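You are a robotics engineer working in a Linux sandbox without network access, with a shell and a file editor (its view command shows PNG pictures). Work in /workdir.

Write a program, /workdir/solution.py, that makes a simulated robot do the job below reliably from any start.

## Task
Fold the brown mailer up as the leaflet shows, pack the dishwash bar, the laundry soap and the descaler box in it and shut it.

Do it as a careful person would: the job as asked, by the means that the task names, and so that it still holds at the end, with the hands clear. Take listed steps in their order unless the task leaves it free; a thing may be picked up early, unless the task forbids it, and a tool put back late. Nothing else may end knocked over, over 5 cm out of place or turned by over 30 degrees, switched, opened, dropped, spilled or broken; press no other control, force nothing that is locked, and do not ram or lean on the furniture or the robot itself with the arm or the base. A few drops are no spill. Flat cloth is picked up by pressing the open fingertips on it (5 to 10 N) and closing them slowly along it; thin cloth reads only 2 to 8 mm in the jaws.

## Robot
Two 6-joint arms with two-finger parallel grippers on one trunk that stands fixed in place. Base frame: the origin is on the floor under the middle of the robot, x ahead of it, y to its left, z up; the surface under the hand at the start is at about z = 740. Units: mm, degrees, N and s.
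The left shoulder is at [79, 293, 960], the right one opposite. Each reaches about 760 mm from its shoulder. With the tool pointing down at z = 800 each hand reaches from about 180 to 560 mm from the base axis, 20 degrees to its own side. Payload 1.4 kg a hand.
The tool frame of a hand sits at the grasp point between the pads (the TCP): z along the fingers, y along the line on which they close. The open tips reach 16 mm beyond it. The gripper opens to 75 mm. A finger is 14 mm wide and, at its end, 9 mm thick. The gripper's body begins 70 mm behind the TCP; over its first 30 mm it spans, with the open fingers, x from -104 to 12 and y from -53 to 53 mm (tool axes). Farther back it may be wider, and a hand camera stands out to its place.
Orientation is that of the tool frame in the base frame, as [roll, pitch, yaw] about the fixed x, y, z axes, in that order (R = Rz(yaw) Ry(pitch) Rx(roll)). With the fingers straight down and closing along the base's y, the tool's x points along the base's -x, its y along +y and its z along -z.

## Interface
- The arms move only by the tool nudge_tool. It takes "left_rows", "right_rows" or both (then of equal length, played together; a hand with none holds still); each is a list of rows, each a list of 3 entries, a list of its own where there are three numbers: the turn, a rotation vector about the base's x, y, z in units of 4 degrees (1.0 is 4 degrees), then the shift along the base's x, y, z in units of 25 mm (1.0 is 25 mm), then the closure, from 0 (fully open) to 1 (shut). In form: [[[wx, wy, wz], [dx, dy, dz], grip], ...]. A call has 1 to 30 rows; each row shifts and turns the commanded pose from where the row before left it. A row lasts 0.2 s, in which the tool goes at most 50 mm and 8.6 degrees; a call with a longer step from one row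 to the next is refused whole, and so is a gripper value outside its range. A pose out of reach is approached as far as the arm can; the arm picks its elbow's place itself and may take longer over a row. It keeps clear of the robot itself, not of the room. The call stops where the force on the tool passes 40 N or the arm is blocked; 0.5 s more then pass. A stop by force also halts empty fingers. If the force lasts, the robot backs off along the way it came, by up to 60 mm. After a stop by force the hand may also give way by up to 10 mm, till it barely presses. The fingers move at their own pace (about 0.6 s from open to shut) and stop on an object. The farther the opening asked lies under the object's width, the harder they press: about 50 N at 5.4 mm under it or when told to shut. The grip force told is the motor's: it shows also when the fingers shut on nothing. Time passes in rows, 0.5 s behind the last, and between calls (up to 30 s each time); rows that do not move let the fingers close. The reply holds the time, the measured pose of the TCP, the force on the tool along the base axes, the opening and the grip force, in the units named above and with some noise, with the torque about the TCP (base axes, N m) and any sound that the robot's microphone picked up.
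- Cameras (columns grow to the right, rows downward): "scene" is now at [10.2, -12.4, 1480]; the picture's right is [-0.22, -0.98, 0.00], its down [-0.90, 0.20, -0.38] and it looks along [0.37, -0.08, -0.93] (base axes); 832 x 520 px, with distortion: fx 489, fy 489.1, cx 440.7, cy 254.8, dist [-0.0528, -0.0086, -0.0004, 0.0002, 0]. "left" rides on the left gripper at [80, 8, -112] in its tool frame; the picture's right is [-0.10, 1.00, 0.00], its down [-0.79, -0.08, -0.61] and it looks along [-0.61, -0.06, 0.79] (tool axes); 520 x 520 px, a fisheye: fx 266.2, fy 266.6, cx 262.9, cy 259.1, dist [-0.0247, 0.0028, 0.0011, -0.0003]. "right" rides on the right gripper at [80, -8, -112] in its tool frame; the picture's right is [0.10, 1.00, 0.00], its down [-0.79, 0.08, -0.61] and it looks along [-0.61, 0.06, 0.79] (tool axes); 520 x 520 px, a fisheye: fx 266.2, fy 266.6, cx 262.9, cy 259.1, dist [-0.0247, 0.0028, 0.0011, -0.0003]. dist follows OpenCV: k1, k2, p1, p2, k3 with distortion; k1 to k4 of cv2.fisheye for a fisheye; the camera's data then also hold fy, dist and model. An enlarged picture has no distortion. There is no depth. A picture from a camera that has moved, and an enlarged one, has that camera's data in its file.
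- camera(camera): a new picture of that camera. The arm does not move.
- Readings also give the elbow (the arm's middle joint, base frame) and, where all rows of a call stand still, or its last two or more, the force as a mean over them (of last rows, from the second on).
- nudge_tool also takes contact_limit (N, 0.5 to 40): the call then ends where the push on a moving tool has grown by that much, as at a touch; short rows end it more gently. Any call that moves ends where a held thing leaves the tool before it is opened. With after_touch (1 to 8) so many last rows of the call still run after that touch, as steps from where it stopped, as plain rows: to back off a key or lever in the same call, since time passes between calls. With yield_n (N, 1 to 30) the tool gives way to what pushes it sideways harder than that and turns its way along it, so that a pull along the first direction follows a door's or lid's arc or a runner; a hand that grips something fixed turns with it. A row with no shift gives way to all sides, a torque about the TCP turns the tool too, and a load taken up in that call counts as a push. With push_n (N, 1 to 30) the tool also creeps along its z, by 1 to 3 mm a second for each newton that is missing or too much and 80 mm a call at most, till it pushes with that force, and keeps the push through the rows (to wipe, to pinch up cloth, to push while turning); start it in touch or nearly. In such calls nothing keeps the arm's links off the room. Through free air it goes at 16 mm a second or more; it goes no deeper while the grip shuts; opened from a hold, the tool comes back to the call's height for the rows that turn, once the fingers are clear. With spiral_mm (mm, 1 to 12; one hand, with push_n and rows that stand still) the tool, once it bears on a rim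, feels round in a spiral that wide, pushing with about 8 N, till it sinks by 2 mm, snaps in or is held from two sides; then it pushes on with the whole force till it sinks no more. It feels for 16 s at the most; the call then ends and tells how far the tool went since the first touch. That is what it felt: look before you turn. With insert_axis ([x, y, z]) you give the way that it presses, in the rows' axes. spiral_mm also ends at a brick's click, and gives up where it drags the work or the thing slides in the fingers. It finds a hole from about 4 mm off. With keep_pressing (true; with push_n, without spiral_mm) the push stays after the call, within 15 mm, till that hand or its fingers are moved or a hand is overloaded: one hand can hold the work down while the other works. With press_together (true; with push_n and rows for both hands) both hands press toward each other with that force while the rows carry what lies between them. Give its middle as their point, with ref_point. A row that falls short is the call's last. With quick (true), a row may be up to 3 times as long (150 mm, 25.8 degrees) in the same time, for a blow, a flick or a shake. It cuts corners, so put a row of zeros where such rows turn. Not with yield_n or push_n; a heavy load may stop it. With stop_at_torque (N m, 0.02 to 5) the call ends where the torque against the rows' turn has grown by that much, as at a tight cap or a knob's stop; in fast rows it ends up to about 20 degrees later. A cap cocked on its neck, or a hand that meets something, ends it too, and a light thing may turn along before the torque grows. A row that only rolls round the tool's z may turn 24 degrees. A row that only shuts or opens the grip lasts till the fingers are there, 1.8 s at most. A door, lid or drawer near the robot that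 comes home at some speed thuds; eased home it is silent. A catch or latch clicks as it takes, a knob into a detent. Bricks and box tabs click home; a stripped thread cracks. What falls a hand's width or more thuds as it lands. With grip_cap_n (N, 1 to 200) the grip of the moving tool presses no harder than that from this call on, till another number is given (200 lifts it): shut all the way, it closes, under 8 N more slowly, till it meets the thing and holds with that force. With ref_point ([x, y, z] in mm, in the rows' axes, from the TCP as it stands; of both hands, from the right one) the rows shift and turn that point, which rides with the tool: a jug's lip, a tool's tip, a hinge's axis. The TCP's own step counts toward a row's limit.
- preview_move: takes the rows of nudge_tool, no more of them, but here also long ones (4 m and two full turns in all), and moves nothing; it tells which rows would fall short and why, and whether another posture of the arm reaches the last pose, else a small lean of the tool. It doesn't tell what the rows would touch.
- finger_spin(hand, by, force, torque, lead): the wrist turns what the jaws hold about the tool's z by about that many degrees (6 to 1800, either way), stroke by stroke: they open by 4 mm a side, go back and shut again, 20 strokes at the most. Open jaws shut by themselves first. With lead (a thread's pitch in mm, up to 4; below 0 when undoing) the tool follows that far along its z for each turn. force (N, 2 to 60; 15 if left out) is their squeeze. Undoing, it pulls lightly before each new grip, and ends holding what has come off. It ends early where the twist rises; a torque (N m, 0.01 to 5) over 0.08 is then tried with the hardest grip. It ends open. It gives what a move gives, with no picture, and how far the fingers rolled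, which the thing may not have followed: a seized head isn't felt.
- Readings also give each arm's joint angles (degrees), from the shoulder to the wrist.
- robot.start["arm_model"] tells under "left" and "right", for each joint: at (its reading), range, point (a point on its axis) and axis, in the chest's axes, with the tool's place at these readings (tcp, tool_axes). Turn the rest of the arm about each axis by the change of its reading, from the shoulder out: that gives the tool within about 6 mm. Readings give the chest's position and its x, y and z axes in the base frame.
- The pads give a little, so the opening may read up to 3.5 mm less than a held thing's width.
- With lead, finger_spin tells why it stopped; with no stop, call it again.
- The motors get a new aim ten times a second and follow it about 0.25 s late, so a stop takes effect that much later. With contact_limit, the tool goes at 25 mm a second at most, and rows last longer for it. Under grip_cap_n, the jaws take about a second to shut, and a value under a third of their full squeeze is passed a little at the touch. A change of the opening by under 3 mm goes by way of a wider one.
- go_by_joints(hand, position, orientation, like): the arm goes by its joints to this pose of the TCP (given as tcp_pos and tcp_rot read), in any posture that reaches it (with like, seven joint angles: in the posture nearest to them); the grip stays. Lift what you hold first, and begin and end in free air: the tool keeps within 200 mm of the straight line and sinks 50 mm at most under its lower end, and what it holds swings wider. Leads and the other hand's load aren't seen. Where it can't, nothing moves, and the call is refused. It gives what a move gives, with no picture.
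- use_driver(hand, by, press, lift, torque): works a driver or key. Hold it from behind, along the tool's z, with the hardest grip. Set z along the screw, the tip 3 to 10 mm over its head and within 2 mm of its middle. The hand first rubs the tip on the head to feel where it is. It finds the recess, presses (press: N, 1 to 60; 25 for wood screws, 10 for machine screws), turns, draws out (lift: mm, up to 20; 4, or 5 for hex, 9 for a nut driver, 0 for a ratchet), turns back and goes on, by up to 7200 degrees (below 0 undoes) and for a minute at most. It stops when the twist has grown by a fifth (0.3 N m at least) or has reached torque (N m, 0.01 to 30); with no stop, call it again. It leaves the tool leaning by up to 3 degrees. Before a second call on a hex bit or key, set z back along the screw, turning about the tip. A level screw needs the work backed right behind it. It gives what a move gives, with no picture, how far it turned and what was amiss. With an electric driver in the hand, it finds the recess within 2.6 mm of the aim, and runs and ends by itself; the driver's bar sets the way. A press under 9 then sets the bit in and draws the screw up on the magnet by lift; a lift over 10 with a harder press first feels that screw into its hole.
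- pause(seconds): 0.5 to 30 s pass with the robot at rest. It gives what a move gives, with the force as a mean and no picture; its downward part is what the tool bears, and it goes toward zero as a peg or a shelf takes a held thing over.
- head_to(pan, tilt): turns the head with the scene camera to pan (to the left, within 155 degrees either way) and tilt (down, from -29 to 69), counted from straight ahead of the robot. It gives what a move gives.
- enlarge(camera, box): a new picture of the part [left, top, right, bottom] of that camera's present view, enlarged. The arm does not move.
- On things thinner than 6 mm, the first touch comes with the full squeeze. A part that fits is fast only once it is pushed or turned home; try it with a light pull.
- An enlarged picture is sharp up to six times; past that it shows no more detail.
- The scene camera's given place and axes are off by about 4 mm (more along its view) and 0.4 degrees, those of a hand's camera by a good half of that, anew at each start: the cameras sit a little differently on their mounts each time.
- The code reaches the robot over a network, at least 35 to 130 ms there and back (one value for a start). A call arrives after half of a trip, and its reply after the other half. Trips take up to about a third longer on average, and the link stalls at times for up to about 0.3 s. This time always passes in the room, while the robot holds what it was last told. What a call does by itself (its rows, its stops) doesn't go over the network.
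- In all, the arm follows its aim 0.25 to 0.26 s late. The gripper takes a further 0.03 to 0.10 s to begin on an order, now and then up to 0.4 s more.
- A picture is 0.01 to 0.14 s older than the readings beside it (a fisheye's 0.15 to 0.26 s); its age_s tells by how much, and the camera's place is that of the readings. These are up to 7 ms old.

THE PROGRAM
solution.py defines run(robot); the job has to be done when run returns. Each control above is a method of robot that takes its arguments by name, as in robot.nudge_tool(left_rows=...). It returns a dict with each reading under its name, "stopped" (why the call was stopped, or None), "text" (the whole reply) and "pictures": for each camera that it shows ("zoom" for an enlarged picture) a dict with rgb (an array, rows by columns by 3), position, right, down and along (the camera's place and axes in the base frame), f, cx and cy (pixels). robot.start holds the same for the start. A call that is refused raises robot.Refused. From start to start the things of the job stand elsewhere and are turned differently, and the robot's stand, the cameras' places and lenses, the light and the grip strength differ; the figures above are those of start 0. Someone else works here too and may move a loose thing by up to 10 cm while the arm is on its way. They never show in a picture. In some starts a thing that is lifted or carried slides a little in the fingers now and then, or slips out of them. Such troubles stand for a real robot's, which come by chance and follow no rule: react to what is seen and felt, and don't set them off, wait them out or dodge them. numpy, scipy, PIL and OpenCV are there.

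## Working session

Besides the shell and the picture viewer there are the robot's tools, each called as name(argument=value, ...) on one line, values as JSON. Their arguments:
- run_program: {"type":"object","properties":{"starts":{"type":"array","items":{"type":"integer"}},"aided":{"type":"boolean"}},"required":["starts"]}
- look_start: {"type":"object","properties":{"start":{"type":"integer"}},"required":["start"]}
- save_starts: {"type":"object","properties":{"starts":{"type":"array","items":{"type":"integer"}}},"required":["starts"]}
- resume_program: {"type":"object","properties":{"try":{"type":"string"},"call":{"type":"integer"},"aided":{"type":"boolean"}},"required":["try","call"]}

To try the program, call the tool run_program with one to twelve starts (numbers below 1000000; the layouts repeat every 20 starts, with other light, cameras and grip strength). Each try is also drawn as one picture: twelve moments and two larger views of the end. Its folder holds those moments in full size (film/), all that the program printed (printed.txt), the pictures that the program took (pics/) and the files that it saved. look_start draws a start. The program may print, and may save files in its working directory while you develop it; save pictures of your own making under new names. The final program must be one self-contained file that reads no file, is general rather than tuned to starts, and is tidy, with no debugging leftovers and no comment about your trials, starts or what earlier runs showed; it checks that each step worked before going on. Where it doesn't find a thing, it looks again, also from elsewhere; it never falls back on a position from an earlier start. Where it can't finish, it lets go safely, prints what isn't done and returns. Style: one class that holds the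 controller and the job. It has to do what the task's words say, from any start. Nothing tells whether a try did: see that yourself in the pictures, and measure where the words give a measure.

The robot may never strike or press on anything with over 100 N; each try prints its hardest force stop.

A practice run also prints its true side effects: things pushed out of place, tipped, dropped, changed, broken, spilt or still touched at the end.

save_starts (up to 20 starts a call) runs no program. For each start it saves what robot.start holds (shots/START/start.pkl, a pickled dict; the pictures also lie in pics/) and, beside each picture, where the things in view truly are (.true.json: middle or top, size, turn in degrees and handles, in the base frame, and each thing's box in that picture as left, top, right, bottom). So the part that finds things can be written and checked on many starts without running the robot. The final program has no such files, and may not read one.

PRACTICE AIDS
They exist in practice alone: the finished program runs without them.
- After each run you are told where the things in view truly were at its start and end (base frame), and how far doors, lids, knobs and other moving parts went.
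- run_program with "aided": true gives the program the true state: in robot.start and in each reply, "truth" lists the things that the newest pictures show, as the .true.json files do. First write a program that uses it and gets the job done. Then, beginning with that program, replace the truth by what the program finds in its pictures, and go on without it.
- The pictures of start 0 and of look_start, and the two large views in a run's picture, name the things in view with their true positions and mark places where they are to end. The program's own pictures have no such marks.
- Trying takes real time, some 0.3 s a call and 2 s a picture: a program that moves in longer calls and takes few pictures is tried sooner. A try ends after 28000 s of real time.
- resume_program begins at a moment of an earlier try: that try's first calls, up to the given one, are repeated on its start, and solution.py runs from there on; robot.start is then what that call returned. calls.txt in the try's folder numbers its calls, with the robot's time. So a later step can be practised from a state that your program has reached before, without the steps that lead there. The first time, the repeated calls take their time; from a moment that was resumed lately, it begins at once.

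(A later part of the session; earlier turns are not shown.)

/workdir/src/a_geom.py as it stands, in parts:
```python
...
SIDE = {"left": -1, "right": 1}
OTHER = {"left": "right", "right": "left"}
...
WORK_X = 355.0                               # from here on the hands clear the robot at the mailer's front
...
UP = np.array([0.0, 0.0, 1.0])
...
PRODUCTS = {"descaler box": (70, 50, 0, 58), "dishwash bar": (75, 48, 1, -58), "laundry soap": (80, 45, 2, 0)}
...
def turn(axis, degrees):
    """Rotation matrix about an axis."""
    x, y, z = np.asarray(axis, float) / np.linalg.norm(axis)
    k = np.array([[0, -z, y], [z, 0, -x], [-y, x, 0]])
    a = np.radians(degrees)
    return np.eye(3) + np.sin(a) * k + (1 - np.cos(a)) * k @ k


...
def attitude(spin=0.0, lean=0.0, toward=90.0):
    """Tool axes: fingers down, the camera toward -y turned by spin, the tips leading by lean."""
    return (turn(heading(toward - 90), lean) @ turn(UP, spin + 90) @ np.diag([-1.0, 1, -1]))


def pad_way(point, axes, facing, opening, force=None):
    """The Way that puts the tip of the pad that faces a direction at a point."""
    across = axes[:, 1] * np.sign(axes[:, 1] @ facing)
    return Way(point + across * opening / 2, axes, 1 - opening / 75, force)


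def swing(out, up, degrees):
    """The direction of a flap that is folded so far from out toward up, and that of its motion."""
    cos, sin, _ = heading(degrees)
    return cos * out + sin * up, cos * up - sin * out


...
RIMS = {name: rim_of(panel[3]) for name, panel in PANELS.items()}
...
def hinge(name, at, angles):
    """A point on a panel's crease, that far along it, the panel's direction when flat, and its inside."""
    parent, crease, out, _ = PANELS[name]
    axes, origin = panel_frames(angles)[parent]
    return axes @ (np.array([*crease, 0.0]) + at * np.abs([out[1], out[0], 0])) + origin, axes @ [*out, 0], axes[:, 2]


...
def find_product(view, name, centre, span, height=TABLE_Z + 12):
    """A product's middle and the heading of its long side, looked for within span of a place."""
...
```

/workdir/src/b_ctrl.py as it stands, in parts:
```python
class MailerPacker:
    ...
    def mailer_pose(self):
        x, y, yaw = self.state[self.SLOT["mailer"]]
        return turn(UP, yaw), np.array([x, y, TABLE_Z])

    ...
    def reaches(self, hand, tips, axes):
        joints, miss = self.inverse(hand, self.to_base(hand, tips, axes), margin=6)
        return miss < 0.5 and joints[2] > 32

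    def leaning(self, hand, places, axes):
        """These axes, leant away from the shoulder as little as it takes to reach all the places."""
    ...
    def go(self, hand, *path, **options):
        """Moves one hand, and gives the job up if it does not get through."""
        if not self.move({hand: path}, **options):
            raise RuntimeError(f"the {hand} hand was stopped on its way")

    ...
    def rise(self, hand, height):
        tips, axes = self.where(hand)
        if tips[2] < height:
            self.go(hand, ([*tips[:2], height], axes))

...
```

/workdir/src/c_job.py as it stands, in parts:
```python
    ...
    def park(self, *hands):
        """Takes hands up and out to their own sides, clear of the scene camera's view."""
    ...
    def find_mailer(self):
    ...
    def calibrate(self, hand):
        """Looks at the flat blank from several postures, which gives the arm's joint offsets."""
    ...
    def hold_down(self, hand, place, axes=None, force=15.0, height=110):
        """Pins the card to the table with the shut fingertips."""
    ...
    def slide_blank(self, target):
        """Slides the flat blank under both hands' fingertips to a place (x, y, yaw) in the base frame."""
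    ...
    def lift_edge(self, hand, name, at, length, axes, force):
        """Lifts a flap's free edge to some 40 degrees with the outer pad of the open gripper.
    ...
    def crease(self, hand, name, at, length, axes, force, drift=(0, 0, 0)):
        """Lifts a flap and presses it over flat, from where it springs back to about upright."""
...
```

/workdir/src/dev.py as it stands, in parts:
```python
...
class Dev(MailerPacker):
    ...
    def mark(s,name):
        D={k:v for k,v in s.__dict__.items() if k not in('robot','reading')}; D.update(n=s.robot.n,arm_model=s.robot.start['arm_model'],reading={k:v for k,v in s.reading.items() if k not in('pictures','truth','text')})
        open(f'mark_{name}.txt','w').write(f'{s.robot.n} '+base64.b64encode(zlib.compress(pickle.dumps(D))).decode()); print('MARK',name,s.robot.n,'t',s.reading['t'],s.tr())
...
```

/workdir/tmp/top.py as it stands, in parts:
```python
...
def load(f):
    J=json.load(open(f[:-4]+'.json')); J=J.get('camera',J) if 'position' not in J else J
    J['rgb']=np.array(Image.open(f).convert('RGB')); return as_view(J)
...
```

```bash
cd /workdir; cat src/b_ctrl.py
```

```text
class MailerPacker:
    """Controller and job.

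    One Kalman filter holds the joint offsets of both arms, the scene camera's error and the
    mailer's place. Each hand works in the mailer's frame as its own camera saw that last.
    """

    SLOT = {"left": slice(0, 6), "right": slice(6, 12), "scene": slice(12, 18), "mailer": slice(18, 21)}

    def __init__(self, robot):
        self.robot = robot
        self.reading = robot.start
        self.chest = np.array(robot.start["chest position"], float)
        self.state = np.zeros(21)
        self.covariance = np.diag(np.array([2.0] * 12 + [4, 4, 6, 0.4, 0.4, 0.4] + [50, 50, 20])**2)
        self.angles = {}
        self.aim = {hand: self.read_pose(hand) for hand in HANDS}
        self.grip = {hand: 0.0 for hand in HANDS}
        self.frame, self.mount, self.pins = {}, {}, {}
        self.tip_shift = {hand: np.zeros(3) for hand in HANDS}
        for hand in HANDS:
            view, (axes, place) = as_view(robot.start["pictures"][hand]), self.aim[hand]
            self.mount[hand] = (axes.T @ view["axes"], axes.T @ (view["position"] - place))

    # Kinematics. A pose is (axes, place); "read" poses are the motors', the others are true.

    def read_pose(self, hand):
        return (Rotation.from_euler("xyz", self.reading[f"{hand}_tcp_rot"], degrees=True).as_matrix(),
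                np.array(self.reading[f"{hand}_tcp_pos"], float))

    def forward(self, hand, joints):
        """The tool's pose at these joint angles, and the Jacobian of its tips (per degree)."""
        model = self.robot.start["arm_model"][hand]
        axes, shift, points, directions = np.eye(3), self.chest, [], []
        for index, angle in zip(JOINTS, joints):
            point, axis = np.array(model["point"][index]), model["axis"][index]
            points.append(axes @ point + shift)
            directions.append(axes @ axis)
            rotation = turn(axis, angle - model["at"][index])
            axes, shift = axes @ rotation, shift + axes @ (point - rotation @ point)
        pose = (axes @ np.array(model["tool_axes"]).T, axes @ model["tcp"] + shift)
        lever = pose[1] + pose[0] @ TIP - np.array(points)
        return pose, np.vstack([np.radians(np.cross(directions, lever)).T, np.array(directions).T])

    def inverse(self, hand, pose, margin=0.0):
        """Joint angles for a pose, kept that far inside their ranges, and how far they miss it."""
        low, high = np.array(self.robot.start["arm_model"][hand]["range"], float)[JOINTS].T
        joints = np.array(self.reading[f"{hand}_joint angles"], float)[JOINTS]
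        weight = np.array([1, 1, 1, 3.5, 3.5, 3.5])
        for _ in range(40):
            (axes, place), jacobian = self.forward(hand, joints)
            miss = weight * np.r_[pose[1] + pose[0] @ TIP - place - axes @ TIP, turn_vector(pose[0] @ axes.T)]
            if np.linalg.norm(miss) < 0.03:
                break
            jacobian = jacobian * weight[:, None]
            step = np.linalg.solve(jacobian.T @ jacobian + 0.01 * np.eye(6), jacobian.T @ miss)
            joints = np.clip(joints + step * min(1, 20 / np.abs(step).max()), low + margin, high - margin)
        return joints, np.linalg.norm(miss)

    def offset_pose(self, hand, pose, sense, force=None):
        """A read pose made true (sense 1), or the aim for a true pose and a force on the tips (-1)."""
        joints, _ = self.inverse(hand, pose)
        (axes, place), jacobian = self.forward(hand, joints)
        joints = joints + sense * self.state[self.SLOT[hand]]
        if force is not None:
            joints += np.degrees(np.degrees(jacobian[:3].T @ force) / 1000 / STIFFNESS)
        (new_axes, new_place), _ = self.forward(hand, joints)
        return Rotation.from_matrix(new_axes @ axes.T @ pose[0]).as_matrix(), pose[1] + new_place - place

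    def mailer_pose(self):
        x, y, yaw = self.state[self.SLOT["mailer"]]
        return turn(UP, yaw), np.array([x, y, TABLE_Z])

    def to_base(self, hand, tips, axes):
        """The tool's pose in the base frame for its tips' place and axes in the mailer's frame."""
        frame_axes, origin = self.frame.get(hand) or self.mailer_pose()
        return frame_axes @ axes, frame_axes @ (np.asarray(tips, float) - axes @ TIP) + origin

    def where(self, hand, pose=None):
        """The place of the fingertips and the tool's axes in the mailer's frame."""
        frame_axes, origin = self.frame.get(hand) or self.mailer_pose()
        axes, place = self.offset_pose(hand, pose or self.read_pose(hand), 1)
        return frame_axes.T @ (place + axes @ TIP - origin), frame_axes.T @ axes

    def aimed(self, hand):
        """Where the fingertips would be in the mailer's frame if nothing held them back."""
        return self.where(hand, self.aim[hand])[0]

    def lag(self, hand):
        return self.where(hand)[0] - self.aimed(hand)

    def reaches(self, hand, tips, axes):
        joints, miss = self.inverse(hand, self.to_base(hand, tips, axes), margin=6)
        return miss < 0.5 and joints[2] > 32

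    def leaning(self, hand, places, axes):
        """These axes, leant away from the shoulder as little as it takes to reach all the places."""
        frame_axes, origin = self.frame.get(hand) or self.mailer_pose()
        shoulder = frame_axes.T @ (self.robot.start["arm_model"][hand]["point"][0] + self.chest - origin)
        outward = np.mean(places, 0) - shoulder
        for lean in range(0, 55, 5):
            leant = turn(np.cross(outward, UP), lean) @ axes
            if all(self.reaches(hand, place, leant) for place in places):
                return leant
        raise RuntimeError(f"the {hand} hand does not reach its work")

    # Motion

    def send(self, poses, step=45.0, **options):
        """Plays read poses (hand -> list of (axes, place, grip)) as rows; False if that is stopped."""
        rows = {hand: [] for hand in poses}
        for stage in zip(*poses.values()):
            legs = {}
            for hand, (axes, place, grip) in zip(poses, stage):
                legs[hand] = (turn_vector(axes @ self.aim[hand][0].T), place - self.aim[hand][1], self.grip[hand], grip)
                self.aim[hand], self.grip[hand] = (axes, place), grip
            n = max(max(np.linalg.norm(w) / min(8.0, step / 3), np.linalg.norm(d) / step) for w, d, _, _ in legs.values())
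            n = max(1, int(np.ceil(n)))
            for hand, (w, d, old, new) in legs.items():
                rows[hand] += [[(w / 4 / n).tolist(), (d / 25 / n).tolist(), float(old + (new - old) * (k + 1) / n)]
                               for k in range(n)]
        count = len(next(iter(rows.values())))
        for first in range(0, count, 30):
            self.reading = self.robot.nudge_tool(
                **{f"{hand}_rows": rows[hand][first:first + 30] for hand in rows}, **options)
            if self.reading["stopped"]:
                self.aim = {hand: self.read_pose(hand) for hand in HANDS}
                return False
            short = [hand for hand in rows if f"{hand} hand out of reach" in self.reading["text"]]
            if short:
                self.aim.update({hand: self.read_pose(hand) for hand in short})
                return False
        return True

    def move(self, paths, step=45.0, **options):
        """Moves hands together along paths of Way points in the mailer's frame.

        A hand that pins the card keeps doing so, and leans against the other's push.
        """
        poses = {}
        for hand, path in paths.items():
            self.pins.pop(hand, None)
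            poses[hand], pushes, grip = [], [], self.grip[hand]
            for way in (Way(*point) for point in path):
                grip = grip if way.grip is None else way.grip
                pushes.append(np.zeros(3) if way.force is None else self.mailer_pose()[0] @ way.force)
                poses[hand].append((*self.offset_pose(hand, self.to_base(hand, way.tips, way.axes), -1, pushes[-1]), grip))
        for hand, (pose, force) in self.pins.items():
            poses[hand] = [(*self.offset_pose(hand, pose, 0, -force * UP - push * [0.7, 0.7, 0]), self.grip[hand])
                           for push in pushes]
        return self.send(poses, step, **options)

    def go(self, hand, *path, **options):
        """Moves one hand, and gives the job up if it does not get through."""
        if not self.move({hand: path}, **options):
            raise RuntimeError(f"the {hand} hand was stopped on its way")

    def touch_down(self, hand, place, axes, depth=9.0):
        """Lowers the tips onto the surface expected at a place; gives the height at which they rest."""
        pose = self.to_base(hand, place, axes)
        give = (self.offset_pose(hand, pose, 0, UP)[1] - pose[1])[2]
        step = float(np.clip(14 * give, 1.5, 4.0))
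        free = self.reading[f"{hand}_contact_force"][2]
        for aim in np.arange(min(2.5, 5 - 2 * step), -depth, -step):
            self.go(hand, (np.asarray(place) + aim * UP, axes), step=12)
            height = self.where(hand)[0][2]
            if height > place[2] + aim + 2.2 or self.reading[f"{hand}_contact_force"][2] > free + 6:
                return height
        return place[2]

    def rise(self, hand, height):
        tips, axes = self.where(hand)
        if tips[2] < height:
            self.go(hand, ([*tips[:2], height], axes))

    # Sight

    def view_of(self, camera, picture=None):
        """A picture with its camera's true pose, a pivot, and how the filter's state moves it."""
        view = as_view(picture or self.robot.camera(camera=camera)["pictures"][camera])
        if camera == "scene":
            error = self.state[self.SLOT["scene"]]
            view["position"] = view["position"] + error[:3]
            view["axes"] = turn_by(error[3:]) @ view["axes"]
            view["pivot"], view["jacobian"] = view["position"], np.eye(6)
            return view
        mount_axes, mount_place = self.mount[camera]
        axes = view["axes"] @ mount_axes.T
        view["read"] = (axes, view["position"] - axes @ mount_place)
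        axes, place = self.offset_pose(camera, view["read"], 1)
        view["tool"] = (axes, place)
        view["axes"], view["position"] = axes @ mount_axes, place + axes @ (mount_place - self.tip_shift[camera])
        view["pivot"] = place + axes @ TIP
        view["jacobian"] = self.forward(camera, self.inverse(camera, view["read"])[0])[1]
        return view

    def enlarged(self, camera, view, points, border):
        """An enlarged view that takes in these points of the base frame."""
        pixels = project(view, points)
        size = np.array(view["light"].shape[::-1])
        middle = (pixels.min(0) + pixels.max(0)) / 2
        half = size * min(0.5, ((np.ptp(pixels, axis=0) / 2 + border) / size).max())
        middle = np.clip(middle, half, size - half)
        box = [int(v) for v in (*(middle - half), *(middle + half))]
        return self.robot.enlarge(camera=camera, box=box)["pictures"]["zoom"]

    def absorb(self, camera, view, slack, loose=None):
        """Fits the mailer to a view and updates the filter. Slack is how far it may have slid."""
        pose = self.mailer_pose()
        covariance = self.covariance.copy()
        covariance[self.SLOT["mailer"], self.SLOT["mailer"]] += np.diag([slack, slack, slack / 3])**2
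        effect = np.zeros((6, 21))
        effect[:, self.SLOT[camera]] = -view["jacobian"]
        effect[:, self.SLOT["mailer"]] = np.array(
            [[1, 0, 0, 0, 0, 0], [0, 1, 0, 0, 0, 0], [*np.radians(np.cross(UP, view["pivot"] - pose[1])), *UP]]).T
        own = [0.3] * 3 + [0.05] * 3 if camera == "scene" else [1.8] * 3 + [0.35] * 3
        spread = effect @ covariance @ effect.T + np.diag(own)**2
        loose = {**{name: 5.0 for name, angle in self.angles.items() if angle}, **(loose or {})}
        unsure = [name for name in loose if loose[name] >= 10]
        best = {"found": 0, "share": 0.0}
        for *steps, reaches in product(*[(0, -1.3, 1.3)] * len(unsure), ((12, 8, 5, 3, 3, 3), (36, 26, 18, 12, 8, 5, 3, 3))):
            guess = {name: self.angles.get(name, 0) + step * loose[name] for name, step in zip(unsure, steps)}
            fit = fit_outline(view, pose, {**self.angles, **guess}, view["pivot"], spread, loose, reaches)
            best = max(best, fit, key=lambda f: f["found"] * f["share"])
            if best["share"] > 0.88:
                break
        if best["found"] < 35 or best["share"] < 0.55:
            return None
        gain = covariance @ effect.T @ np.linalg.inv(spread)
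        self.state = self.state + gain @ best["change"]
        self.covariance = covariance + gain @ (best["spread"] - spread) @ gain.T
        self.angles = best["angles"]
        self.frame = {}
        if camera != "scene":
            axes, place = self.offset_pose(camera, view["read"], 1)
            rotation = axes @ view["tool"][0].T
            self.frame[camera] = (rotation @ best["pose"][0], rotation @ (best["pose"][1] - view["tool"][1]) + place)
        return best

    def survey(self, span=130, twist=40):
        """Searches the scene camera's picture for the mailer."""
        view = self.view_of("scene")
        axes, origin = search_outline(view, self.mailer_pose(), self.angles, span, twist)
        before = self.state.copy()
        self.state[self.SLOT["mailer"]] = [*origin[:2], np.degrees(np.arctan2(axes[1, 0], axes[0, 0]))]
        fit = self.absorb("scene", view, 15)
        if fit is None:
            self.state = before
        return view if fit else None

    def look(self, hand, slack=4.0, loose=None):
        """Finds the mailer with a hand's camera, if need be with the scene camera's help."""
        fit = self.absorb(hand, self.view_of(hand), slack, loose)
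        if fit is None:
            self.survey()
            fit = self.absorb(hand, self.view_of(hand), 10, loose)
        if fit is None:
            raise RuntimeError("the mailer is not seen as it should be")
        return fit

    def find_fingertips(self, hand, view):
        """Measures where the open fingertips are in the hand's camera; False if they don't show."""
        axes, place = view["tool"]
        corners = [place + axes @ (TIP_CORNER + [0, y, 0]) for y in (-38, 38)]
        close = as_view(self.enlarged(hand, view, corners, 26))
        axes, place = view["read"]
        pixels = [fingertip_pixel(close, place + axes @ (TIP_CORNER + [0, y, 0]), axes[:, 2]) for y in (-38, 38)]
        if any(pixel is None for pixel in pixels):
            return False
        a, b = rays(close, pixels) @ axes
        middle = (a + b) / np.linalg.norm(a + b)
        shift = self.mount[hand][1] + middle * 38 / np.tan(np.arccos(a @ b) / 2) - TIP_CORNER
        if np.linalg.norm(shift) > 12:
            return False
        self.tip_shift[hand] = shift
        return True
```

```bash
cd /workdir; cat src/c_job.py; cat src/dev.py; cat build.py; cat dev/x1.py dev/x9.py
```

```text
    # Getting ready

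    def park(self, *hands):
        """Takes hands up and out to their own sides, clear of the scene camera's view."""
        poses = {}
        for hand in hands:
            axes, place = self.aim[hand]
            high = np.array([max(place[0], 280), place[1], max(place[2], 960)])
            poses[hand] = [(axes, high, self.grip[hand]),
                           (np.diag([-1.0, 1, -1]), np.array([270.0, -SIDE[hand] * 480, 1000]), self.grip[hand])]
        self.send(poses)

    def find_mailer(self):
        self.park(*HANDS)
        for pan, tilt in ((-8, 60), (-25, 56), (12, 56)):
            self.reading = self.robot.head_to(pan=pan, tilt=tilt)
            self.state[self.SLOT["mailer"]] = [330, -140, -90]
            view = self.survey(span=240, twist=60)
            if view:
                return view
        raise RuntimeError("the flat mailer is not found")

    def calibrate(self, hand):
        """Looks at the flat blank from several postures, which gives the arm's joint offsets."""
        s = SIDE[hand]
        square = turn(UP, -90 - self.state[20])
        measured = False
        for tips, spin, lean in (((50 * s, 110, 120), 0, 10), ((120 * s, 150, 80), 45 * s, 15), ((90 * s, 90, 90), -35 * s, 0)):
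            tips = square @ tips
            self.go(hand, (tips, self.leaning(hand, [tips], square @ attitude(spin, lean)), 0.0))
            view = self.view_of(hand)
            if not measured and self.find_fingertips(hand, view):
                measured = True
                view = self.view_of(hand)
            if self.absorb(hand, view, 0.3) is None:
                self.look(hand)

    # Holding and sliding

    def hold_down(self, hand, place, axes=None, force=15.0, height=110):
        """Pins the card to the table with the shut fingertips."""
        spot = np.array([*place, 3.0])
        axes = self.leaning(hand, [spot, spot + height * UP], attitude() if axes is None else axes)
        self.rise(hand, height)
        self.go(hand, (spot + height * UP, axes, 1.0), (spot + 14 * UP, axes))
        spot[2] = self.touch_down(hand, spot, axes)
        self.go(hand, Way(spot, axes, force=-force * UP), step=12)
        self.pins[hand] = (self.offset_pose(hand, self.to_base(hand, spot, axes), -1), force)

    def slide_blank(self, target):
        """Slides the flat blank under both hands' fingertips to a place (x, y, yaw) in the base frame."""
        for _ in range(3):
            x, y, yaw = np.array(target) - self.state[self.SLOT["mailer"]]
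            if np.hypot(x, y) < 12 and abs(yaw) < 4:
                return
            self.frame = {}
            shift = self.mailer_pose()[0].T @ [x, y, 0]
            square = turn(UP, -90 - self.state[20])
            spots = {hand: np.array([SIDE[hand] * 135, 98, 3.0]) for hand in HANDS}
            ways = {hand: [turn(UP, yaw * f) @ spots[hand] + shift * f for f in np.linspace(0, 1, 5)] for hand in HANDS}
            axes = {hand: self.leaning(hand, ways[hand] + [spots[hand] + 70 * UP], square @ attitude()) for hand in HANDS}
            self.move({hand: [(spots[hand] + 70 * UP, axes[hand], 1.0), (spots[hand] + 12 * UP, axes[hand])] for hand in HANDS})
            self.move({hand: [(spots[hand] - 4 * UP, axes[hand])] for hand in HANDS}, step=12)
            level = {hand: (self.where(hand)[0][2] - 3 - 2.5) * UP for hand in HANDS}
            self.move({hand: [(p + level[hand], axes[hand]) for p in ways[hand]] for hand in HANDS}, step=12)
            self.move({hand: [(ways[hand][-1] + 8 * UP, axes[hand]), (ways[hand][-1] + 90 * UP, axes[hand])] for hand in HANDS})
            self.state[self.SLOT["mailer"]] = target
            self.look("right", slack=15)

    # Folding

    def lift_edge(self, hand, name, at, length, axes, force):
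        """Lifts a flap's free edge to some 40 degrees with the outer pad of the open gripper.

        A lying flap is bent up by friction alone, a little at a time: what stays of each bend
        lets the pad get a deeper hold. The force is what the crease takes at the edge.
        """
        root, out, up = hinge(name, at, self.angles)
        lying = root[2] < 5
        edge = root + length * out
        tool = self.leaning(hand, [edge - 37 * out + 60 * UP, edge - 37 * out, root - 60 * out],
                            turn(np.cross(UP, out), 4 if lying else 14) @ axes)
        squeeze = -out * (1.6 * force + 4.5 if lying else force + 2)
        bends, caught = 0 if lying else 2, False
        for _ in range(9):
            if not caught:
                self.rise(hand, edge[2] + 70)
                self.go(hand, *(pad_way(edge + 7 * out + height * UP, tool, -out, 75) for height in (70, 50)))
                self.look(hand, loose={name: 5})
                root, out, up = hinge(name, at, self.angles)
                edge = root + length * out - (1.5 if lying else 9) * UP
                beside = pad_way(edge + 7 * out, tool, -out, 75).tips
                self.go(hand, (beside + (8 if lying else 0) * UP, tool))
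                if lying:
                    edge[2] += self.touch_down(hand, beside, tool) - beside[2]
            path = [pad_way(edge + 7 * out + UP, tool, -out, 75)] if caught else []
            path += [pad_way(edge, tool, -out, 75, squeeze - press * UP) for press in (4, 4, 3)]
            for angle in np.array([0, 0.12, 0.3, 0.5, 0.75, 1]) * (21 if bends == 0 else 27 if lying else 40):
                point = edge + length * (swing(out, up, angle)[0] - out)
                path.append(pad_way(point, tool, -out, 75, squeeze))
            self.go(hand, *path, step=10); self.note('lift',hand)
            caught = self.lag(hand) @ out > 0.4 * (self.aimed(hand) - path[-1].tips) @ -out
            bends += caught
            if bends > 2:
                return edge - length * out, out, up, tool, squeeze
            self.go(hand, pad_way([*(edge + 7 * out)[:2], point[2]] if caught else point + 30 * UP, tool, -out, 75), step=20); self.note('rel',hand)
        raise RuntimeError(f"the {name} could not be lifted")

    def crease(self, hand, name, at, length, axes, force, drift=(0, 0, 0)):
        """Lifts a flap and presses it over flat, from where it springs back to about upright."""
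        root, out, up, tool, squeeze = self.lift_edge(hand, name, at, length, axes, force)
        path = []
        for angle in range(58, 179, 12):
            direction, onward = swing(out, up, angle)
            point = root + direction * (length - 13) + np.interp(angle, [58, 90], [7, 0]) * out
            point[2] += np.interp(angle, [100, 178], [0, 3 if root[2] < 5 else 12])
            point += np.interp(angle, [45, 94], [0, 1]) * np.array(drift)
            share = np.interp(angle, [45, 80], [0, 1])
            push = share * force * onward + (1 - share) * squeeze
            path.append(pad_way(point, tool, -out, np.interp(angle, [60, 120], [75, 30]), push))
        for k in range(0,len(path),4):
            self.go(hand, *path[k:k+4], step=20); self.note(name, hand)
        self.go(hand, (path[-1].tips + 80 * UP, tool))
        self.angles[name] = 88.0

    def raise_back_wall(self):
        """Draws the lid forward by its right wing, so that the back wall folds up under it.

        While the lid is in the air its left wing is creased, and the blank is carried out to
        where the hands have room at its front.
        """
        self.hold_down("left", (-30, 5), attitude(-90, 20, 0), force=24, height=60)
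        grasp = np.array([98, 169.5, 12])
        axes = self.leaning("right", [grasp, grasp + 70 * UP], attitude(0, 15, 270))
        self.go("right", (grasp + 70 * UP, axes, 0.5))
        self.look("right")
        self.go("right", (grasp, axes))
        self.go("right", (grasp, axes, 1.0))
        root, out, up = hinge("back", 98, {})
        lever = self.where("right")[0] - root - 63 * out

        def tilt(angle):
            return np.interp(angle, [0, 60, 90, 165], [0, 15, 15, 45])

        def way(angle, force=np.zeros(3)):
            rotation = turn([1, 0, 0], tilt(angle))
            return Way(root + 63 * swing(out, up, angle)[0] + rotation @ lever, rotation @ axes, None, force)

        def fold(angle, end, rest):
            for _ in range(12):
                self.go("right", way(min(angle + 22, end + 4), 10 * swing(out, up, angle + 11)[1]), step=15)
                tips, held = self.where("right")
                _, y, z = tips - held @ axes.T @ lever - root
                angle = np.degrees(np.arctan2(z, y)); self.note('z%d'%angle,'right')
                if angle > end:
                    break
            self.go("right", *(way(a, f * swing(out, up, a)[1]) for a, f in zip(np.linspace(angle, rest, 5), (6, 4, 3, 2, 0))), step=15)
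            self.angles.update(back=float(rest), lid=tilt(rest) - rest); self.note('rest','right')

        fold(0, 115, 75)
        self.rise("left", 130)
        self.crease("left", "left wing", 205, 53, attitude(), 3); self.mark('lwing')
        x, y, yaw = self.state[self.SLOT["mailer"]]
        shift, square = self.mailer_pose()[0].T @ [WORK_X - x, 0, 0], turn(UP, -90 - yaw)
        self.go("left", ([-100, shift[1], 170], self.leaning("left", [[-100, shift[1], 170]], attitude(-90, 20, 0))))
        self.go("right", (square @ way(75).tips + shift, square @ way(75).axes), step=20)
        self.state[self.SLOT["mailer"]], self.frame = [WORK_X, y, -90], {}
        self.look("left", slack=8, loose={"back": 8, "lid": 8})
        self.hold_down("left", (-45, -18), attitude(-90, 20, 0), force=20)
        fold(75, 165, 100)
        self.go("right", way(100)._replace(grip=0.6))
        self.rise("right", 170)
        self.angles.update(back=80.0, lid=-62.0)
        self.look("right", loose={"back": 10, "lid": 10})

    def fold_ear(self, hand, end):
        """Pushes an ear of a standing wall far round, from where it springs back to about square."""
        name, s = f"{hand} {end} ear", SIDE[hand]
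        sense = 1 if end == "back" else -1
        spins = [0, 0, -62 * s] if end == "back" else [-55 * s, 0, 62 * s]

        def way(angle, gap, force=0):
            root, out, up = hinge(name, 95 * sense, self.angles)
            direction, onward = swing(out, up, angle)
            return Way(root + 44 * direction - gap * onward, attitude(np.interp(angle, [0, 90, 152], spins)), 1.0, force * onward)

        gap = 16 if end == "back" else 45
        self.rise(hand, 110)
        self.go(hand, way(0, gap)._replace(tips=[*way(0, gap).tips[:2], 110]))
        self.look(hand)
        path = [way(0, gap)] + [way(angle, 9, 1.5) for angle in range(0, 166, 15)]
        for k in range(0,len(path),3):
            self.go(hand, *path[k:k+3], step=25); self.note(name, hand)
        self.go(hand, way(135, 9), way(105, 9), step=25)
        self.rise(hand, 110)
        self.angles[name] = 80.0; self.note(name,hand)

    def note(self,*a): pass
    def note(self,*a): pass
import pickle, base64, zlib
np.set_printoptions(precision=1,suppress=True,linewidth=220)
class Spy:
    def __init__(s,robot,n0=0): s.r=robot; s.n=n0; s.start=robot.start; s.Refused=robot.Refused; s.truth={}; s.log=[]; s.eat(robot.start)
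    def eat(s,r):
        for t in r.get('truth',[]): s.truth[t['name']]=dict(t,n=s.n)
    def __getattr__(s,k):
        def f(**kw):
            r=getattr(s.r,k)(**kw); s.n+=1; s.eat(r); s.log.append((s.n,k,{a:b for a,b in r.items() if a not in('pictures','arm_model')}))
            if r.get('stopped'): print('   STOP',s.n,r['stopped'][:200])
            for l in r['text'].split('\n'):
                if 'out of reach' in l: print('   SHORT',s.n,l[:230])
                if 'sound' in l.lower() or 'click' in l or 'thud' in l: print('   SOUND',s.n,l[:200])
            return r
        return f
def draw(view,pose,angles,fit=None,k=1.5):
    im=cv2.resize(np.asarray(view['rgb']),None,fx=k,fy=k,interpolation=cv2.INTER_CUBIC); F=panel_frames(angles)
    for n,(V,_,_) in RIMS.items():
        r,o=F[n]; u=(project(view,(V@r.T+o)@pose[0].T+pose[1])+.5)*k-.5
        cv2.polylines(im,[np.round(np.clip(u,-4000,4000)*8).astype(np.int32)],True,(0,255,255),1,cv2.LINE_AA,3)
    if fit:
        for p,g,l in zip(fit['pixels'],fit['good'],fit['lit']):
            if l: cv2.circle(im,tuple(np.round((p+.5)*k-.5).astype(int).tolist()),1,(0,0,255) if g else (255,0,0),-1)
    return im
KEEP=('state','covariance','angles','aim','grip','frame','mount','tip_shift')
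class Dev(MailerPacker):
    def __init__(s,robot,saved=None):
        if saved is None: super().__init__(Spy(robot)); return
        D=pickle.loads(zlib.decompress(base64.b64decode(saved))); s.robot=Spy(robot,D.pop('n')); s.reading=D.pop('reading'); s.robot.start=dict(robot.start,arm_model=D.pop('arm_model')); s.__dict__.update(D)
    def mark(s,name):
        D={k:v for k,v in s.__dict__.items() if k not in('robot','reading')}; D.update(n=s.robot.n,arm_model=s.robot.start['arm_model'],reading={k:v for k,v in s.reading.items() if k not in('pictures','truth','text')})
        open(f'mark_{name}.txt','w').write(f'{s.robot.n} '+base64.b64encode(zlib.compress(pickle.dumps(D))).decode()); print('MARK',name,s.robot.n,'t',s.reading['t'],s.tr())
    def tr(s):
        T=s.robot.truth; M=T.get('brown mailer',{})
        A=' '.join(''.join(w[0] for w in n.split()[2:])+'=%.0f'%t['now']+('?' if s.robot.n-t['n']>1 else '') for n,t in T.items() if abs(t.get('now',0))>.9)
        return f"[{M.get('centre',[0,0])[:3]} {M.get('yaw')} {M.get('tilt') or ''} {A}]"
    def note(s,tag,*hands):
        print(s.robot.n,tag,*[f"{h[0]}:{s.where(h)[0]} lag{s.lag(h).round()} F{(s.mailer_pose()[0].T@s.reading[h+'_contact_force']).round()} w{s.reading[h+'_gripper_width']}" for h in hands],s.tr())
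    def absorb(s,camera,view,slack,loose=None):
        p=s.mailer_pose(); A=dict(s.angles); f=super().absorb(camera,view,slack,loose)
        pickle.dump(({k:v for k,v in view.items() if k not in('light','brown','red')},p,A,f),open(f'v{s.robot.n:03d}.pkl','wb'))
        if f is None: print('  look',s.robot.n,camera,'FAILED'); cv2.imwrite(f'f{s.robot.n:03d}.jpg',draw(view,p,A)[...,::-1]); return f
        cv2.imwrite(f'f{s.robot.n:03d}.jpg',draw(view,f['pose'],f['angles'],f)[...,::-1])
        print('  look',s.robot.n,camera,f['found'],'%.2f'%f['share'],'chg',f['change'],'M',s.state[18:],' '.join(''.join(w[0] for w in n.split())+'=%.0f'%a for n,a in s.angles.items() if a))
        return f
    def touch_down(s,hand,place,axes,depth=9.):
        z=super().touch_down(hand,place,axes,depth); print('  touch',hand,np.array(place,float),'%.1f'%(z-place[2]),'lean %.0f'%np.degrees(np.arccos(-axes[2,2])),'Fz',s.reading[hand+'_contact_force'][2]); return z
    def find_fingertips(s,hand,view):
        r=super().find_fingertips(hand,view); print('  tips',hand,r,s.tip_shift[hand]); return r
    def shot(s,P=(0,0,40),half=200):
        v=s.view_of('scene'); R,t=s.mailer_pose(); c=R@np.array(P,float)+t
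        s.enlarged('scene',v,[c+[0,half,0],c-[0,half,0]],0)
    def send(s,poses,step=45.,**o):
        r=super().send(poses,step,**o); W={}
        for h in HANDS:
            R,t=s.frame.get(h) or s.mailer_pose(); a,p=s.offset_pose(h,s.aim[h],1); W[h]=(s.where(h)[0],R.T@(p+a@TIP-t))
        s.robot.log[-1][2]['where']=W; return r
    def a(s,n): return s.robot.truth.get('brown mailer '+n,{}).get('now')
    def done(s): pickle.dump(s.robot.log,open('log.pkl','wb'))
import sys,glob,os
# build.py experiment [run mark]
s=''.join(open(f).read() for f in sorted(glob.glob('src/[a-x]_*.py')))+open('src/dev.py').read()
saved='None'
if len(sys.argv)>2:
    run=sorted(glob.glob(f'runs/{sys.argv[2]}*'))[0]; n,b=open(f'{run}/mark_{sys.argv[3]}.txt').read().split(); saved=repr(b); print('resume',os.path.basename(run),n)
s+=f'\nSAVED={saved}\n'+open(f'dev/{sys.argv[1]}.py').read()+'''
def run(robot):
    d=Dev(robot,SAVED)
    try: main(d)
    except RuntimeError as e: print('GAVE UP',e); d.note('end',*HANDS)
    finally: d.done()
'''
open('solution.py','w').write(s); compile(s,'s','exec')
def main(d):
    d.find_mailer()
    d.calibrate('right'); d.park('right'); d.calibrate('left'); d.mark('cal')
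    print(d.state)
    x,y,yaw=d.state[18:]
    d.slide_blank((np.clip(x-60,200,305),max(y-40,-250),-90)); d.mark('slid')
    d.crease_back_flaps(); d.mark('flaps')
def main(d):
    d.raise_back_wall(); d.mark('z')
    d.hold_down('left',(-50,35),attitude(-90,22,0),force=26)
    d.crease('right','front',25,62.3,attitude(-90),4.5,drift=(65,0,0)); d.look('right',loose={'front':12}); d.mark('front')
    d.hold_down('left',(-150,-25),force=15)
    d.fold_ear('right','back'); d.fold_ear('right','front'); d.mark('ears_r')
```

View /workdir/start0/pics/000_scene.png

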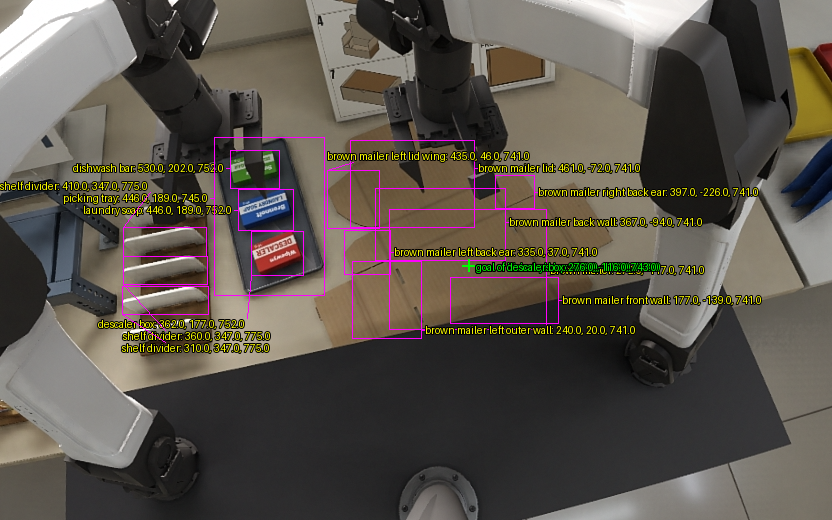

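```bash
cd /workdir; ls pics tmp | head -80; ls runs/034_start14; cat shots/14/pics/000_scene.true.json | head -c 3500
```

```text
pics:

tmp:
a.png
all0.png
all1.png
b.png
cal.pkl
prof.py
rect.png
rect.py
t_prod.py
top.py
calls.txt
f053.jpg
f066.jpg
film
film.png
log.pkl
pics
printed.txt
solution.py
v053.pkl
v066.pkl
{"time_s": 0.0, "things": [{"name": "brown mailer", "centre": [324.0, -141.0, 741.0], "size": [216.0, 133.0, 3.0], "yaw": -85.0, "tilt": 0, "foot_top_z": [740.0, 743.0], "box": [492, 258, 629, 338]}, {"name": "dishwash bar", "centre": [511.0, 231.0, 752.0], "size": [75.0, 48.0, 17.0], "yaw": 101.0, "tilt": 0, "foot_top_z": [744.0, 761.0], "box": [338, 163, 380, 191]}, {"name": "brown mailer inside", "top": [328.0, -141.0, 743.0], "size": [172.0, 106.0], "yaw": -85.0}, {"name": "laundry soap", "centre": [428.0, 210.0, 752.0], "size": [80.0, 45.0, 16.0], "yaw": 104.0, "tilt": 0, "foot_top_z": [744.0, 760.0], "box": [338, 201, 385, 231]}, {"name": "descaler box", "centre": [346.0, 190.0, 752.0], "size": [70.0, 50.0, 16.0], "yaw": 107.0, "tilt": 0, "foot_top_z": [744.0, 760.0], "box": [341, 242, 386, 277]}, {"name": "brown mailer left outer wall", "centre": [312.0, -2.0, 741.0], "moves": "turns", "axis": [1.0, 0.09, 0.0], "pivot": [315.0, -33.0, 741.0], "now": 0.0, "shut_open": [90.0, 0.0], "box": [453, 256, 493, 334]}, {"name": "brown mailer back wall", "centre": [422.0, -132.0, 741.0], "moves": "turns", "axis": [0.09, -1.0, 0.0], "pivot": [390.0, -135.0, 741.0], "now": -0.0, "shut_open": [90.0, 0.0], "box": [493, 226, 617, 262]}, {"name": "brown mailer front wall", "centre": [227.0, -150.0, 741.0], "moves": "turns", "axis": [-0.09, 1.0, 0.0], "pivot": [258.0, -147.0, 741.0], "now": 0.0, "shut_open": [90.0, 0.0], "box": [494, 332, 632, 378]}, {"name": "brown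 mailer left wall top", "centre": [309.0, 33.0, 741.0], "moves": "turns", "axis": [1.0, 0.09, 0.0], "pivot": [309.0, 30.0, 741.0], "now": 0.0, "shut_open": [90.0, 0.0], "box": [449, 258, 456, 330]}, {"name": "brown mailer left back ear", "centre": [409.0, 2.0, 741.0], "handles": [[403.0, 26.0, 741.0]], "moves": "turns", "axis": [1.0, 0.09, 0.0], "pivot": [413.0, -28.0, 741.0], "now": 0.0, "shut_open": [90.0, 0.0], "box": [459, 227, 494, 257]}, {"name": "brown mailer left front ear", "centre": [216.0, -15.0, 741.0], "handles": [[218.0, 10.0, 741.0]], "moves": "turns", "axis": [1.0, 0.09, 0.0], "pivot": [217.0, -45.0, 741.0], "now": -0.0, "shut_open": [90.0, 0.0], "box": [455, 334, 495, 369]}, {"name": "bath cleaner card", "centre": [246.0, 574.0, 778.0], "size": [90.0, 64.0, 1.0], "yaw": -90.0, "tilt": 89, "foot_top_z": [746.0, 810.0], "box": [85, 268, 153, 289]}, {"name": "shelf divider", "centre": [310.0, 397.0, 775.0], "size": [5.0, 111.0, 55.0], "yaw": 0.0, "tilt": 0, "foot_top_z": [748.0, 803.0], "box": [198, 246, 272, 270]}, {"name": "brown mailer left inner wall", "centre": [306.0, 67.0, 741.0], "handles": [[304.0, 90.0, 741.0]], "moves": "turns", "axis": [1.0, 0.09, 0.0], "pivot": [308.0, 36.0, 741.0], "now": 0.0, "shut_open": [90.0, 0.0], "box": [410, 258, 452, 330]}, {"name": "shelf divider", "centre": [360.0, 397.0, 775.0], "size": [5.0, 111.0, 55.0], "yaw": 0.0, "tilt": 0, "foot_top_z": [748.0, 803.0], "box": [209, 219, 280, 244]}, {"name": "brown mailer right outer wall", "centre": [336.0, -280.0, 741.0], "moves": "turns", "axis": [-1.0, -0.09, 0.0], "pivot": [334.0, -249.0, 741.0], "now": 0.0, "shut_open": [90.0, 0.0], "box": [618, 261, 668, 340]}]}
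```

```bash
cd /workdir; python3 - <<'E'
import json,glob
for k in range(20):
    T={}
    for f in glob.glob(f'shots/{k}/pics/*.true.json'):
        for t in json.load(open(f))['things']: T[t['name']]=t
    m=T.get('brown mailer',{})
    oth=[(n,t['centre'][:2]) for n,t in T.items() if 'centre' in t and not n.startswith('brown') and t['centre'][1]<0]
    print(k,m.get('centre'),m.get('yaw'),[T[n]['centre'][:2] for n in('descaler box','laundry soap','dishwash bar') if n in T],oth)
E
cat lg.py; cat mont.py
```

```text
0 [272.0, -117.0, 741.0] -77.0 [[362.0, 177.0], [446.0, 189.0], [530.0, 202.0]] []
1 [221.0, -178.0, 741.0] -94.0 [[402.0, 178.0], [317.0, 180.0], [232.0, 182.0]] []
2 [325.0, -84.0, 741.0] -100.0 [[402.0, 225.0], [486.0, 230.0], [571.0, 236.0]] []
3 [286.0, -107.0, 741.0] -83.0 [[288.0, 281.0], [373.0, 280.0], [458.0, 279.0]] []
4 [285.0, -275.0, 741.0] -74.0 [[462.0, 173.0], [377.0, 180.0], [292.0, 187.0]] []
5 [302.0, -256.0, 741.0] -55.0 [[281.0, 133.0], [365.0, 145.0], [449.0, 157.0]] []
6 [282.0, -136.0, 741.0] -116.0 [[434.0, 232.0], [352.0, 254.0], [270.0, 276.0]] []
7 [284.0, -142.0, 741.0] -83.0 [[430.0, 188.0], [346.0, 203.0], [263.0, 218.0]] []
8 [235.0, -159.0, 741.0] -92.0 [[263.0, 291.0], [345.0, 267.0], [427.0, 243.0]] []
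9 [383.0, -268.0, 741.0] -71.0 [[558.0, 57.0], [558.0, 142.0], [559.0, 227.0]] []
10 [306.0, -153.0, 741.0] -72.0 [[435.0, 296.0], [520.0, 291.0], [605.0, 286.0]] []
11 [285.0, -186.0, 741.0] -88.0 [[328.0, 220.0], [411.0, 202.0], [494.0, 184.0]] []
12 [376.0, -54.0, 741.0] -97.0 [[555.0, 313.0], [572.0, 230.0], [590.0, 147.0]] []
13 [332.0, -106.0, 741.0] -83.0 [[349.0, 252.0], [431.0, 230.0], [513.0, 208.0]] []
14 [324.0, -141.0, 741.0] -85.0 [[346.0, 190.0], [428.0, 210.0], [511.0, 231.0]] []
15 [320.0, -86.0, 741.0] -61.0 [[440.0, 239.0], [357.0, 256.0], [274.0, 273.0]] []
16 [271.0, -28.0, 741.0] -122.0 [[283.0, 280.0], [368.0, 275.0], [453.0, 269.0]] []
17 [333.0, -169.0, 741.0] -89.0 [[520.0, 127.0], [439.0, 151.0], [358.0, 175.0]] []
18 [266.0, -117.0, 741.0] -72.0 [[342.0, 257.0], [426.0, 241.0], [509.0, 225.0]] []
19 [432.0, -200.0, 741.0] -97.0 [[651.0, 130.0], [566.0, 129.0], [481.0, 129.0]] []
import pickle,sys,glob,numpy as np
from scipy.spatial.transform import Rotation as Rot
np.set_printoptions(precision=1,suppress=True,linewidth=220)
run=sorted(glob.glob('runs/*'))[-1] if sys.argv[1]=='last' else sorted(glob.glob(f'runs/{sys.argv[1]}*'))[0]
L=pickle.load(open(run+'/log.pkl','rb')); h=sys.argv[2]; a,b=int(sys.argv[3]),int(sys.argv[4])
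M=None
for i,tag,r in L:
    for t in r.get('truth',[]):
        if t['name']=='brown mailer': M=t
    if not a<=i<=b or h+'_tcp_pos' not in r: continue
    MR=Rot.from_euler('z',M['yaw'],degrees=True).as_matrix(); MO=np.r_[M['centre'][:2],740]
    R=Rot.from_euler('xyz',r[h+'_tcp_rot'],degrees=True).as_matrix(); p=np.array(r[h+'_tcp_pos'])
    A={''.join(w[0] for w in t['name'].split()[2:]):t['now'] for t in r.get('truth',[]) if abs(t.get('now',0))>.25}
    W=r.get('where',{}).get(h)
    print(i,r['t'],*(('aim',W[1],'tip',W[0]) if W else ('read',MR.T@(p+16*R[:,2]-MO))),'F',MR.T@r[h+'_contact_force'],'w',r[h+'_gripper_width'],M['centre'][:2],M['yaw'],A,(r['stopped'] or '')[:30])
import sys
from PIL import Image, ImageDraw
import numpy as np
# usage: mont.py out cols width run file...
out,cols,w,run=sys.argv[1],int(sys.argv[2]),int(sys.argv[3]),sys.argv[4]
import glob,os
if run=='last': run=sorted(glob.glob('runs/*'))[-1]
elif not os.path.isdir(run): run=glob.glob(f'runs/{int(run):03d}_*')[0]
fs=[]
for a in sys.argv[5:]:
    fs+=sorted(glob.glob(f'{run}/pics/{int(a):03d}_*.png')) if a.isdigit() else sorted(glob.glob(f'{run}/pics/{a}.png'))
ims=[]
for f in fs:
    im=Image.open(f).convert('RGB'); h=int(w*.625)
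    s=min(w/im.width,h/im.height) if any('zoom' in g or 'scene' in g for g in fs) else w/im.width
    im=im.resize((int(im.width*s),int(im.height*s)),Image.LANCZOS)
    a=np.array(im).astype(float); a=255*(a/255)**0.75; im=Image.fromarray(a.astype(np.uint8))
    ImageDraw.Draw(im).text((3,3),os.path.basename(f)[:-4],fill=(255,255,0)); ims.append(im)
H=max(i.height for i in ims)
W=Image.new('RGB',(w*cols,H*((len(ims)+cols-1)//cols)))
for i,im in enumerate(ims): W.paste(im,((i%cols)*w,(i//cols)*H))
W.save(f'tmp/{out}.png'); print(len(ims),W.size)
```

```bash
cd /workdir; python3 - <<'E'
s=open('src/b_ctrl.py').read()
old=s[s.index('    def leaning('):s.index('    # Motion')]
new='''    def leaning(self, hand, places, axes, along=None):
        """These axes, leant away from the shoulder or along a line as little as it takes to reach all the places."""
        frame_axes, origin = self.frame.get(hand) or self.mailer_pose()
        shoulder = frame_axes.T @ (self.robot.start["arm_model"][hand]["point"][0] + self.chest - origin)
        outward = np.mean(places, 0) - shoulder
        if along is not None:
            outward = along * np.sign(along @ outward)
        for lean in range(0, 55, 5):
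            leant = turn(np.cross(outward, UP), lean) @ axes
            if all(self.reaches(hand, place, leant) for place in places):
                return leant
        raise RuntimeError(f"the {hand} hand does not reach its work")

'''
s=s.replace(old,new); open('src/b_ctrl.py','w').write(s)

s=open('src/c_job.py').read()
s=s.replace('''        tool = self.leaning(hand, [edge - 37 * out + 60 * UP, edge - 37 * out, root - 60 * out],
                            turn(np.cross(UP, out), 4 if lying else 14) @ axes)''','''        tool = self.leaning(hand, [edge - 37 * out + 60 * UP, edge - 37 * out, root - 50 * out],
                            turn(np.cross(UP, out), 4 if lying else 14) @ axes, np.cross(UP, out))''')
s=s.replace('''        self.crease("left", "left wing", 205, 53, attitude(), 3); self.mark('lwing')
''','')
s=s.replace('''    # Folding
''','''    def lay_out(self, products):
        """Slides the blank to where each hand reaches its wing and the tray is never in the way."""
        x = float(np.clip(self.state[18] - 70, 265, 360))
        rim = np.vstack([polygon for polygon, _, _ in RIMS.values()])
        room = np.vstack([rim @ turn(UP, -65).T + [x, 0, 0], (rim - [25, 0, 0]) @ turn(UP, -90).T + [WORK_X, 0, 0]])
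        for y in range(-80, -300, -10):
            if all(np.hypot(*(room + [0, y, 0] - place)[:, :2].T).min() > 92 for place in products):
                break
        self.slide_blank((x, y, -65))

    # Folding
''')
s=s.replace('''    def raise_back_wall(self):''','''    def crease_wing(self, hand):
        s = SIDE[hand]
        self.go(hand, ([200 * s, 150, 130], self.leaning(hand, [[200 * s, 150, 130]], attitude())))
        self.hold_down(OTHER[hand], (-62 * s, 180), attitude(0, 12, 90 - 90 * s))
        self.crease(hand, f"{hand} wing", 205, 53, attitude(), 3)

    def raise_back_wall(self):''')
s=s.replace('''    def note(self,*a): pass
    def note(self,*a): pass
''','''    def roll_side(self, hand):
        """Stands a side wall up, rolls its inner wall over the ears and pinches its tabs home."""
        s = SIDE[hand]
        root, out, up, tool, squeeze = self.lift_edge(hand, f"{hand} outer", 0, 130.3, attitude(), 1.3)
        path = [pad_way(root + 120 * swing(out, up, a)[0], tool, -out, 75, -3 * out) for a in range(35, 96, 12)]
        self.go(hand, *path, step=20); self.note('up', hand)
        self.go(hand, *(pad_way(root + 118 * swing(out, up, a)[0], tool, -out, 75) for a in (80, 65, 50, 35)), step=25); self.note('back', hand)
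        self.rise(hand, 150); self.note('rel', hand)
        self.mark(hand+'up')

    def roll_over(self, hand):
        root, out, up = hinge(f"{hand} outer", 0, self.angles)
        top = root + 63 * up - 4 * out

        def way(point, lean, opening, force=None):
            return pad_way(point, turn(np.cross(UP, out), lean), out, opening, force) if 0 else \\
                pad_way(point, turn(np.cross(UP, out), lean) @ attitude(), out, opening, force)

        self.go(hand, way(root + 150 * out + 150 * up, 15, 75), way(root + 135 * out + 45 * up, 15, 75))
        path = [way(root + 116 * swing(out, up, a)[0] + 7 * out, 15, 75, -2 * out) for a in range(30, 91, 15)]
        self.go(hand, *path, step=20); self.note('b1', hand)
        for a in range(105, 271, 15):
            direction, onward = swing(out, up, a)
            point = top + 48 * direction - 5 * onward
            gap = float(np.clip((root - point) @ out + np.interp(a, [180, 270], [8, 3]), 12, 75))
            self.go(hand, way(point, np.interp(a, [90, 180], [15, 0]), gap, 3 * onward), step=20); self.note('b%d' % a, hand)
        self.go(hand, way(point, 0, gap)._replace(grip=1.0)); self.note('pinch', hand)
        self.go(hand, way(point, 0, gap)._replace(grip=0.6)); self.note('open', hand)
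        self.rise(hand, 130)

    def note(self,*a): pass
''')
open('src/c_job.py','w').write(s)
E
cat > dev/x1.py <<'E'
def main(d):
    view=d.find_mailer()
    P=[find_product(view,n,(450,180),330) for n in PRODUCTS]; print(P)
    d.calibrate('right'); d.park('right'); d.calibrate('left'); d.mark('cal')
    d.lay_out([p[0] for p in P if p]); d.mark('slid')
    d.crease_wing('right'); d.mark('rw')
    d.rise('left',110)
    d.crease_wing('left'); d.mark('lw')
    d.rise('right',110)
    d.go('right',([200,150,130],d.leaning('right',[[200,150,130]],attitude())))
    d.raise_back_wall(); d.mark('z')
E
python3 build.py x1
```

```text
(no output)
```

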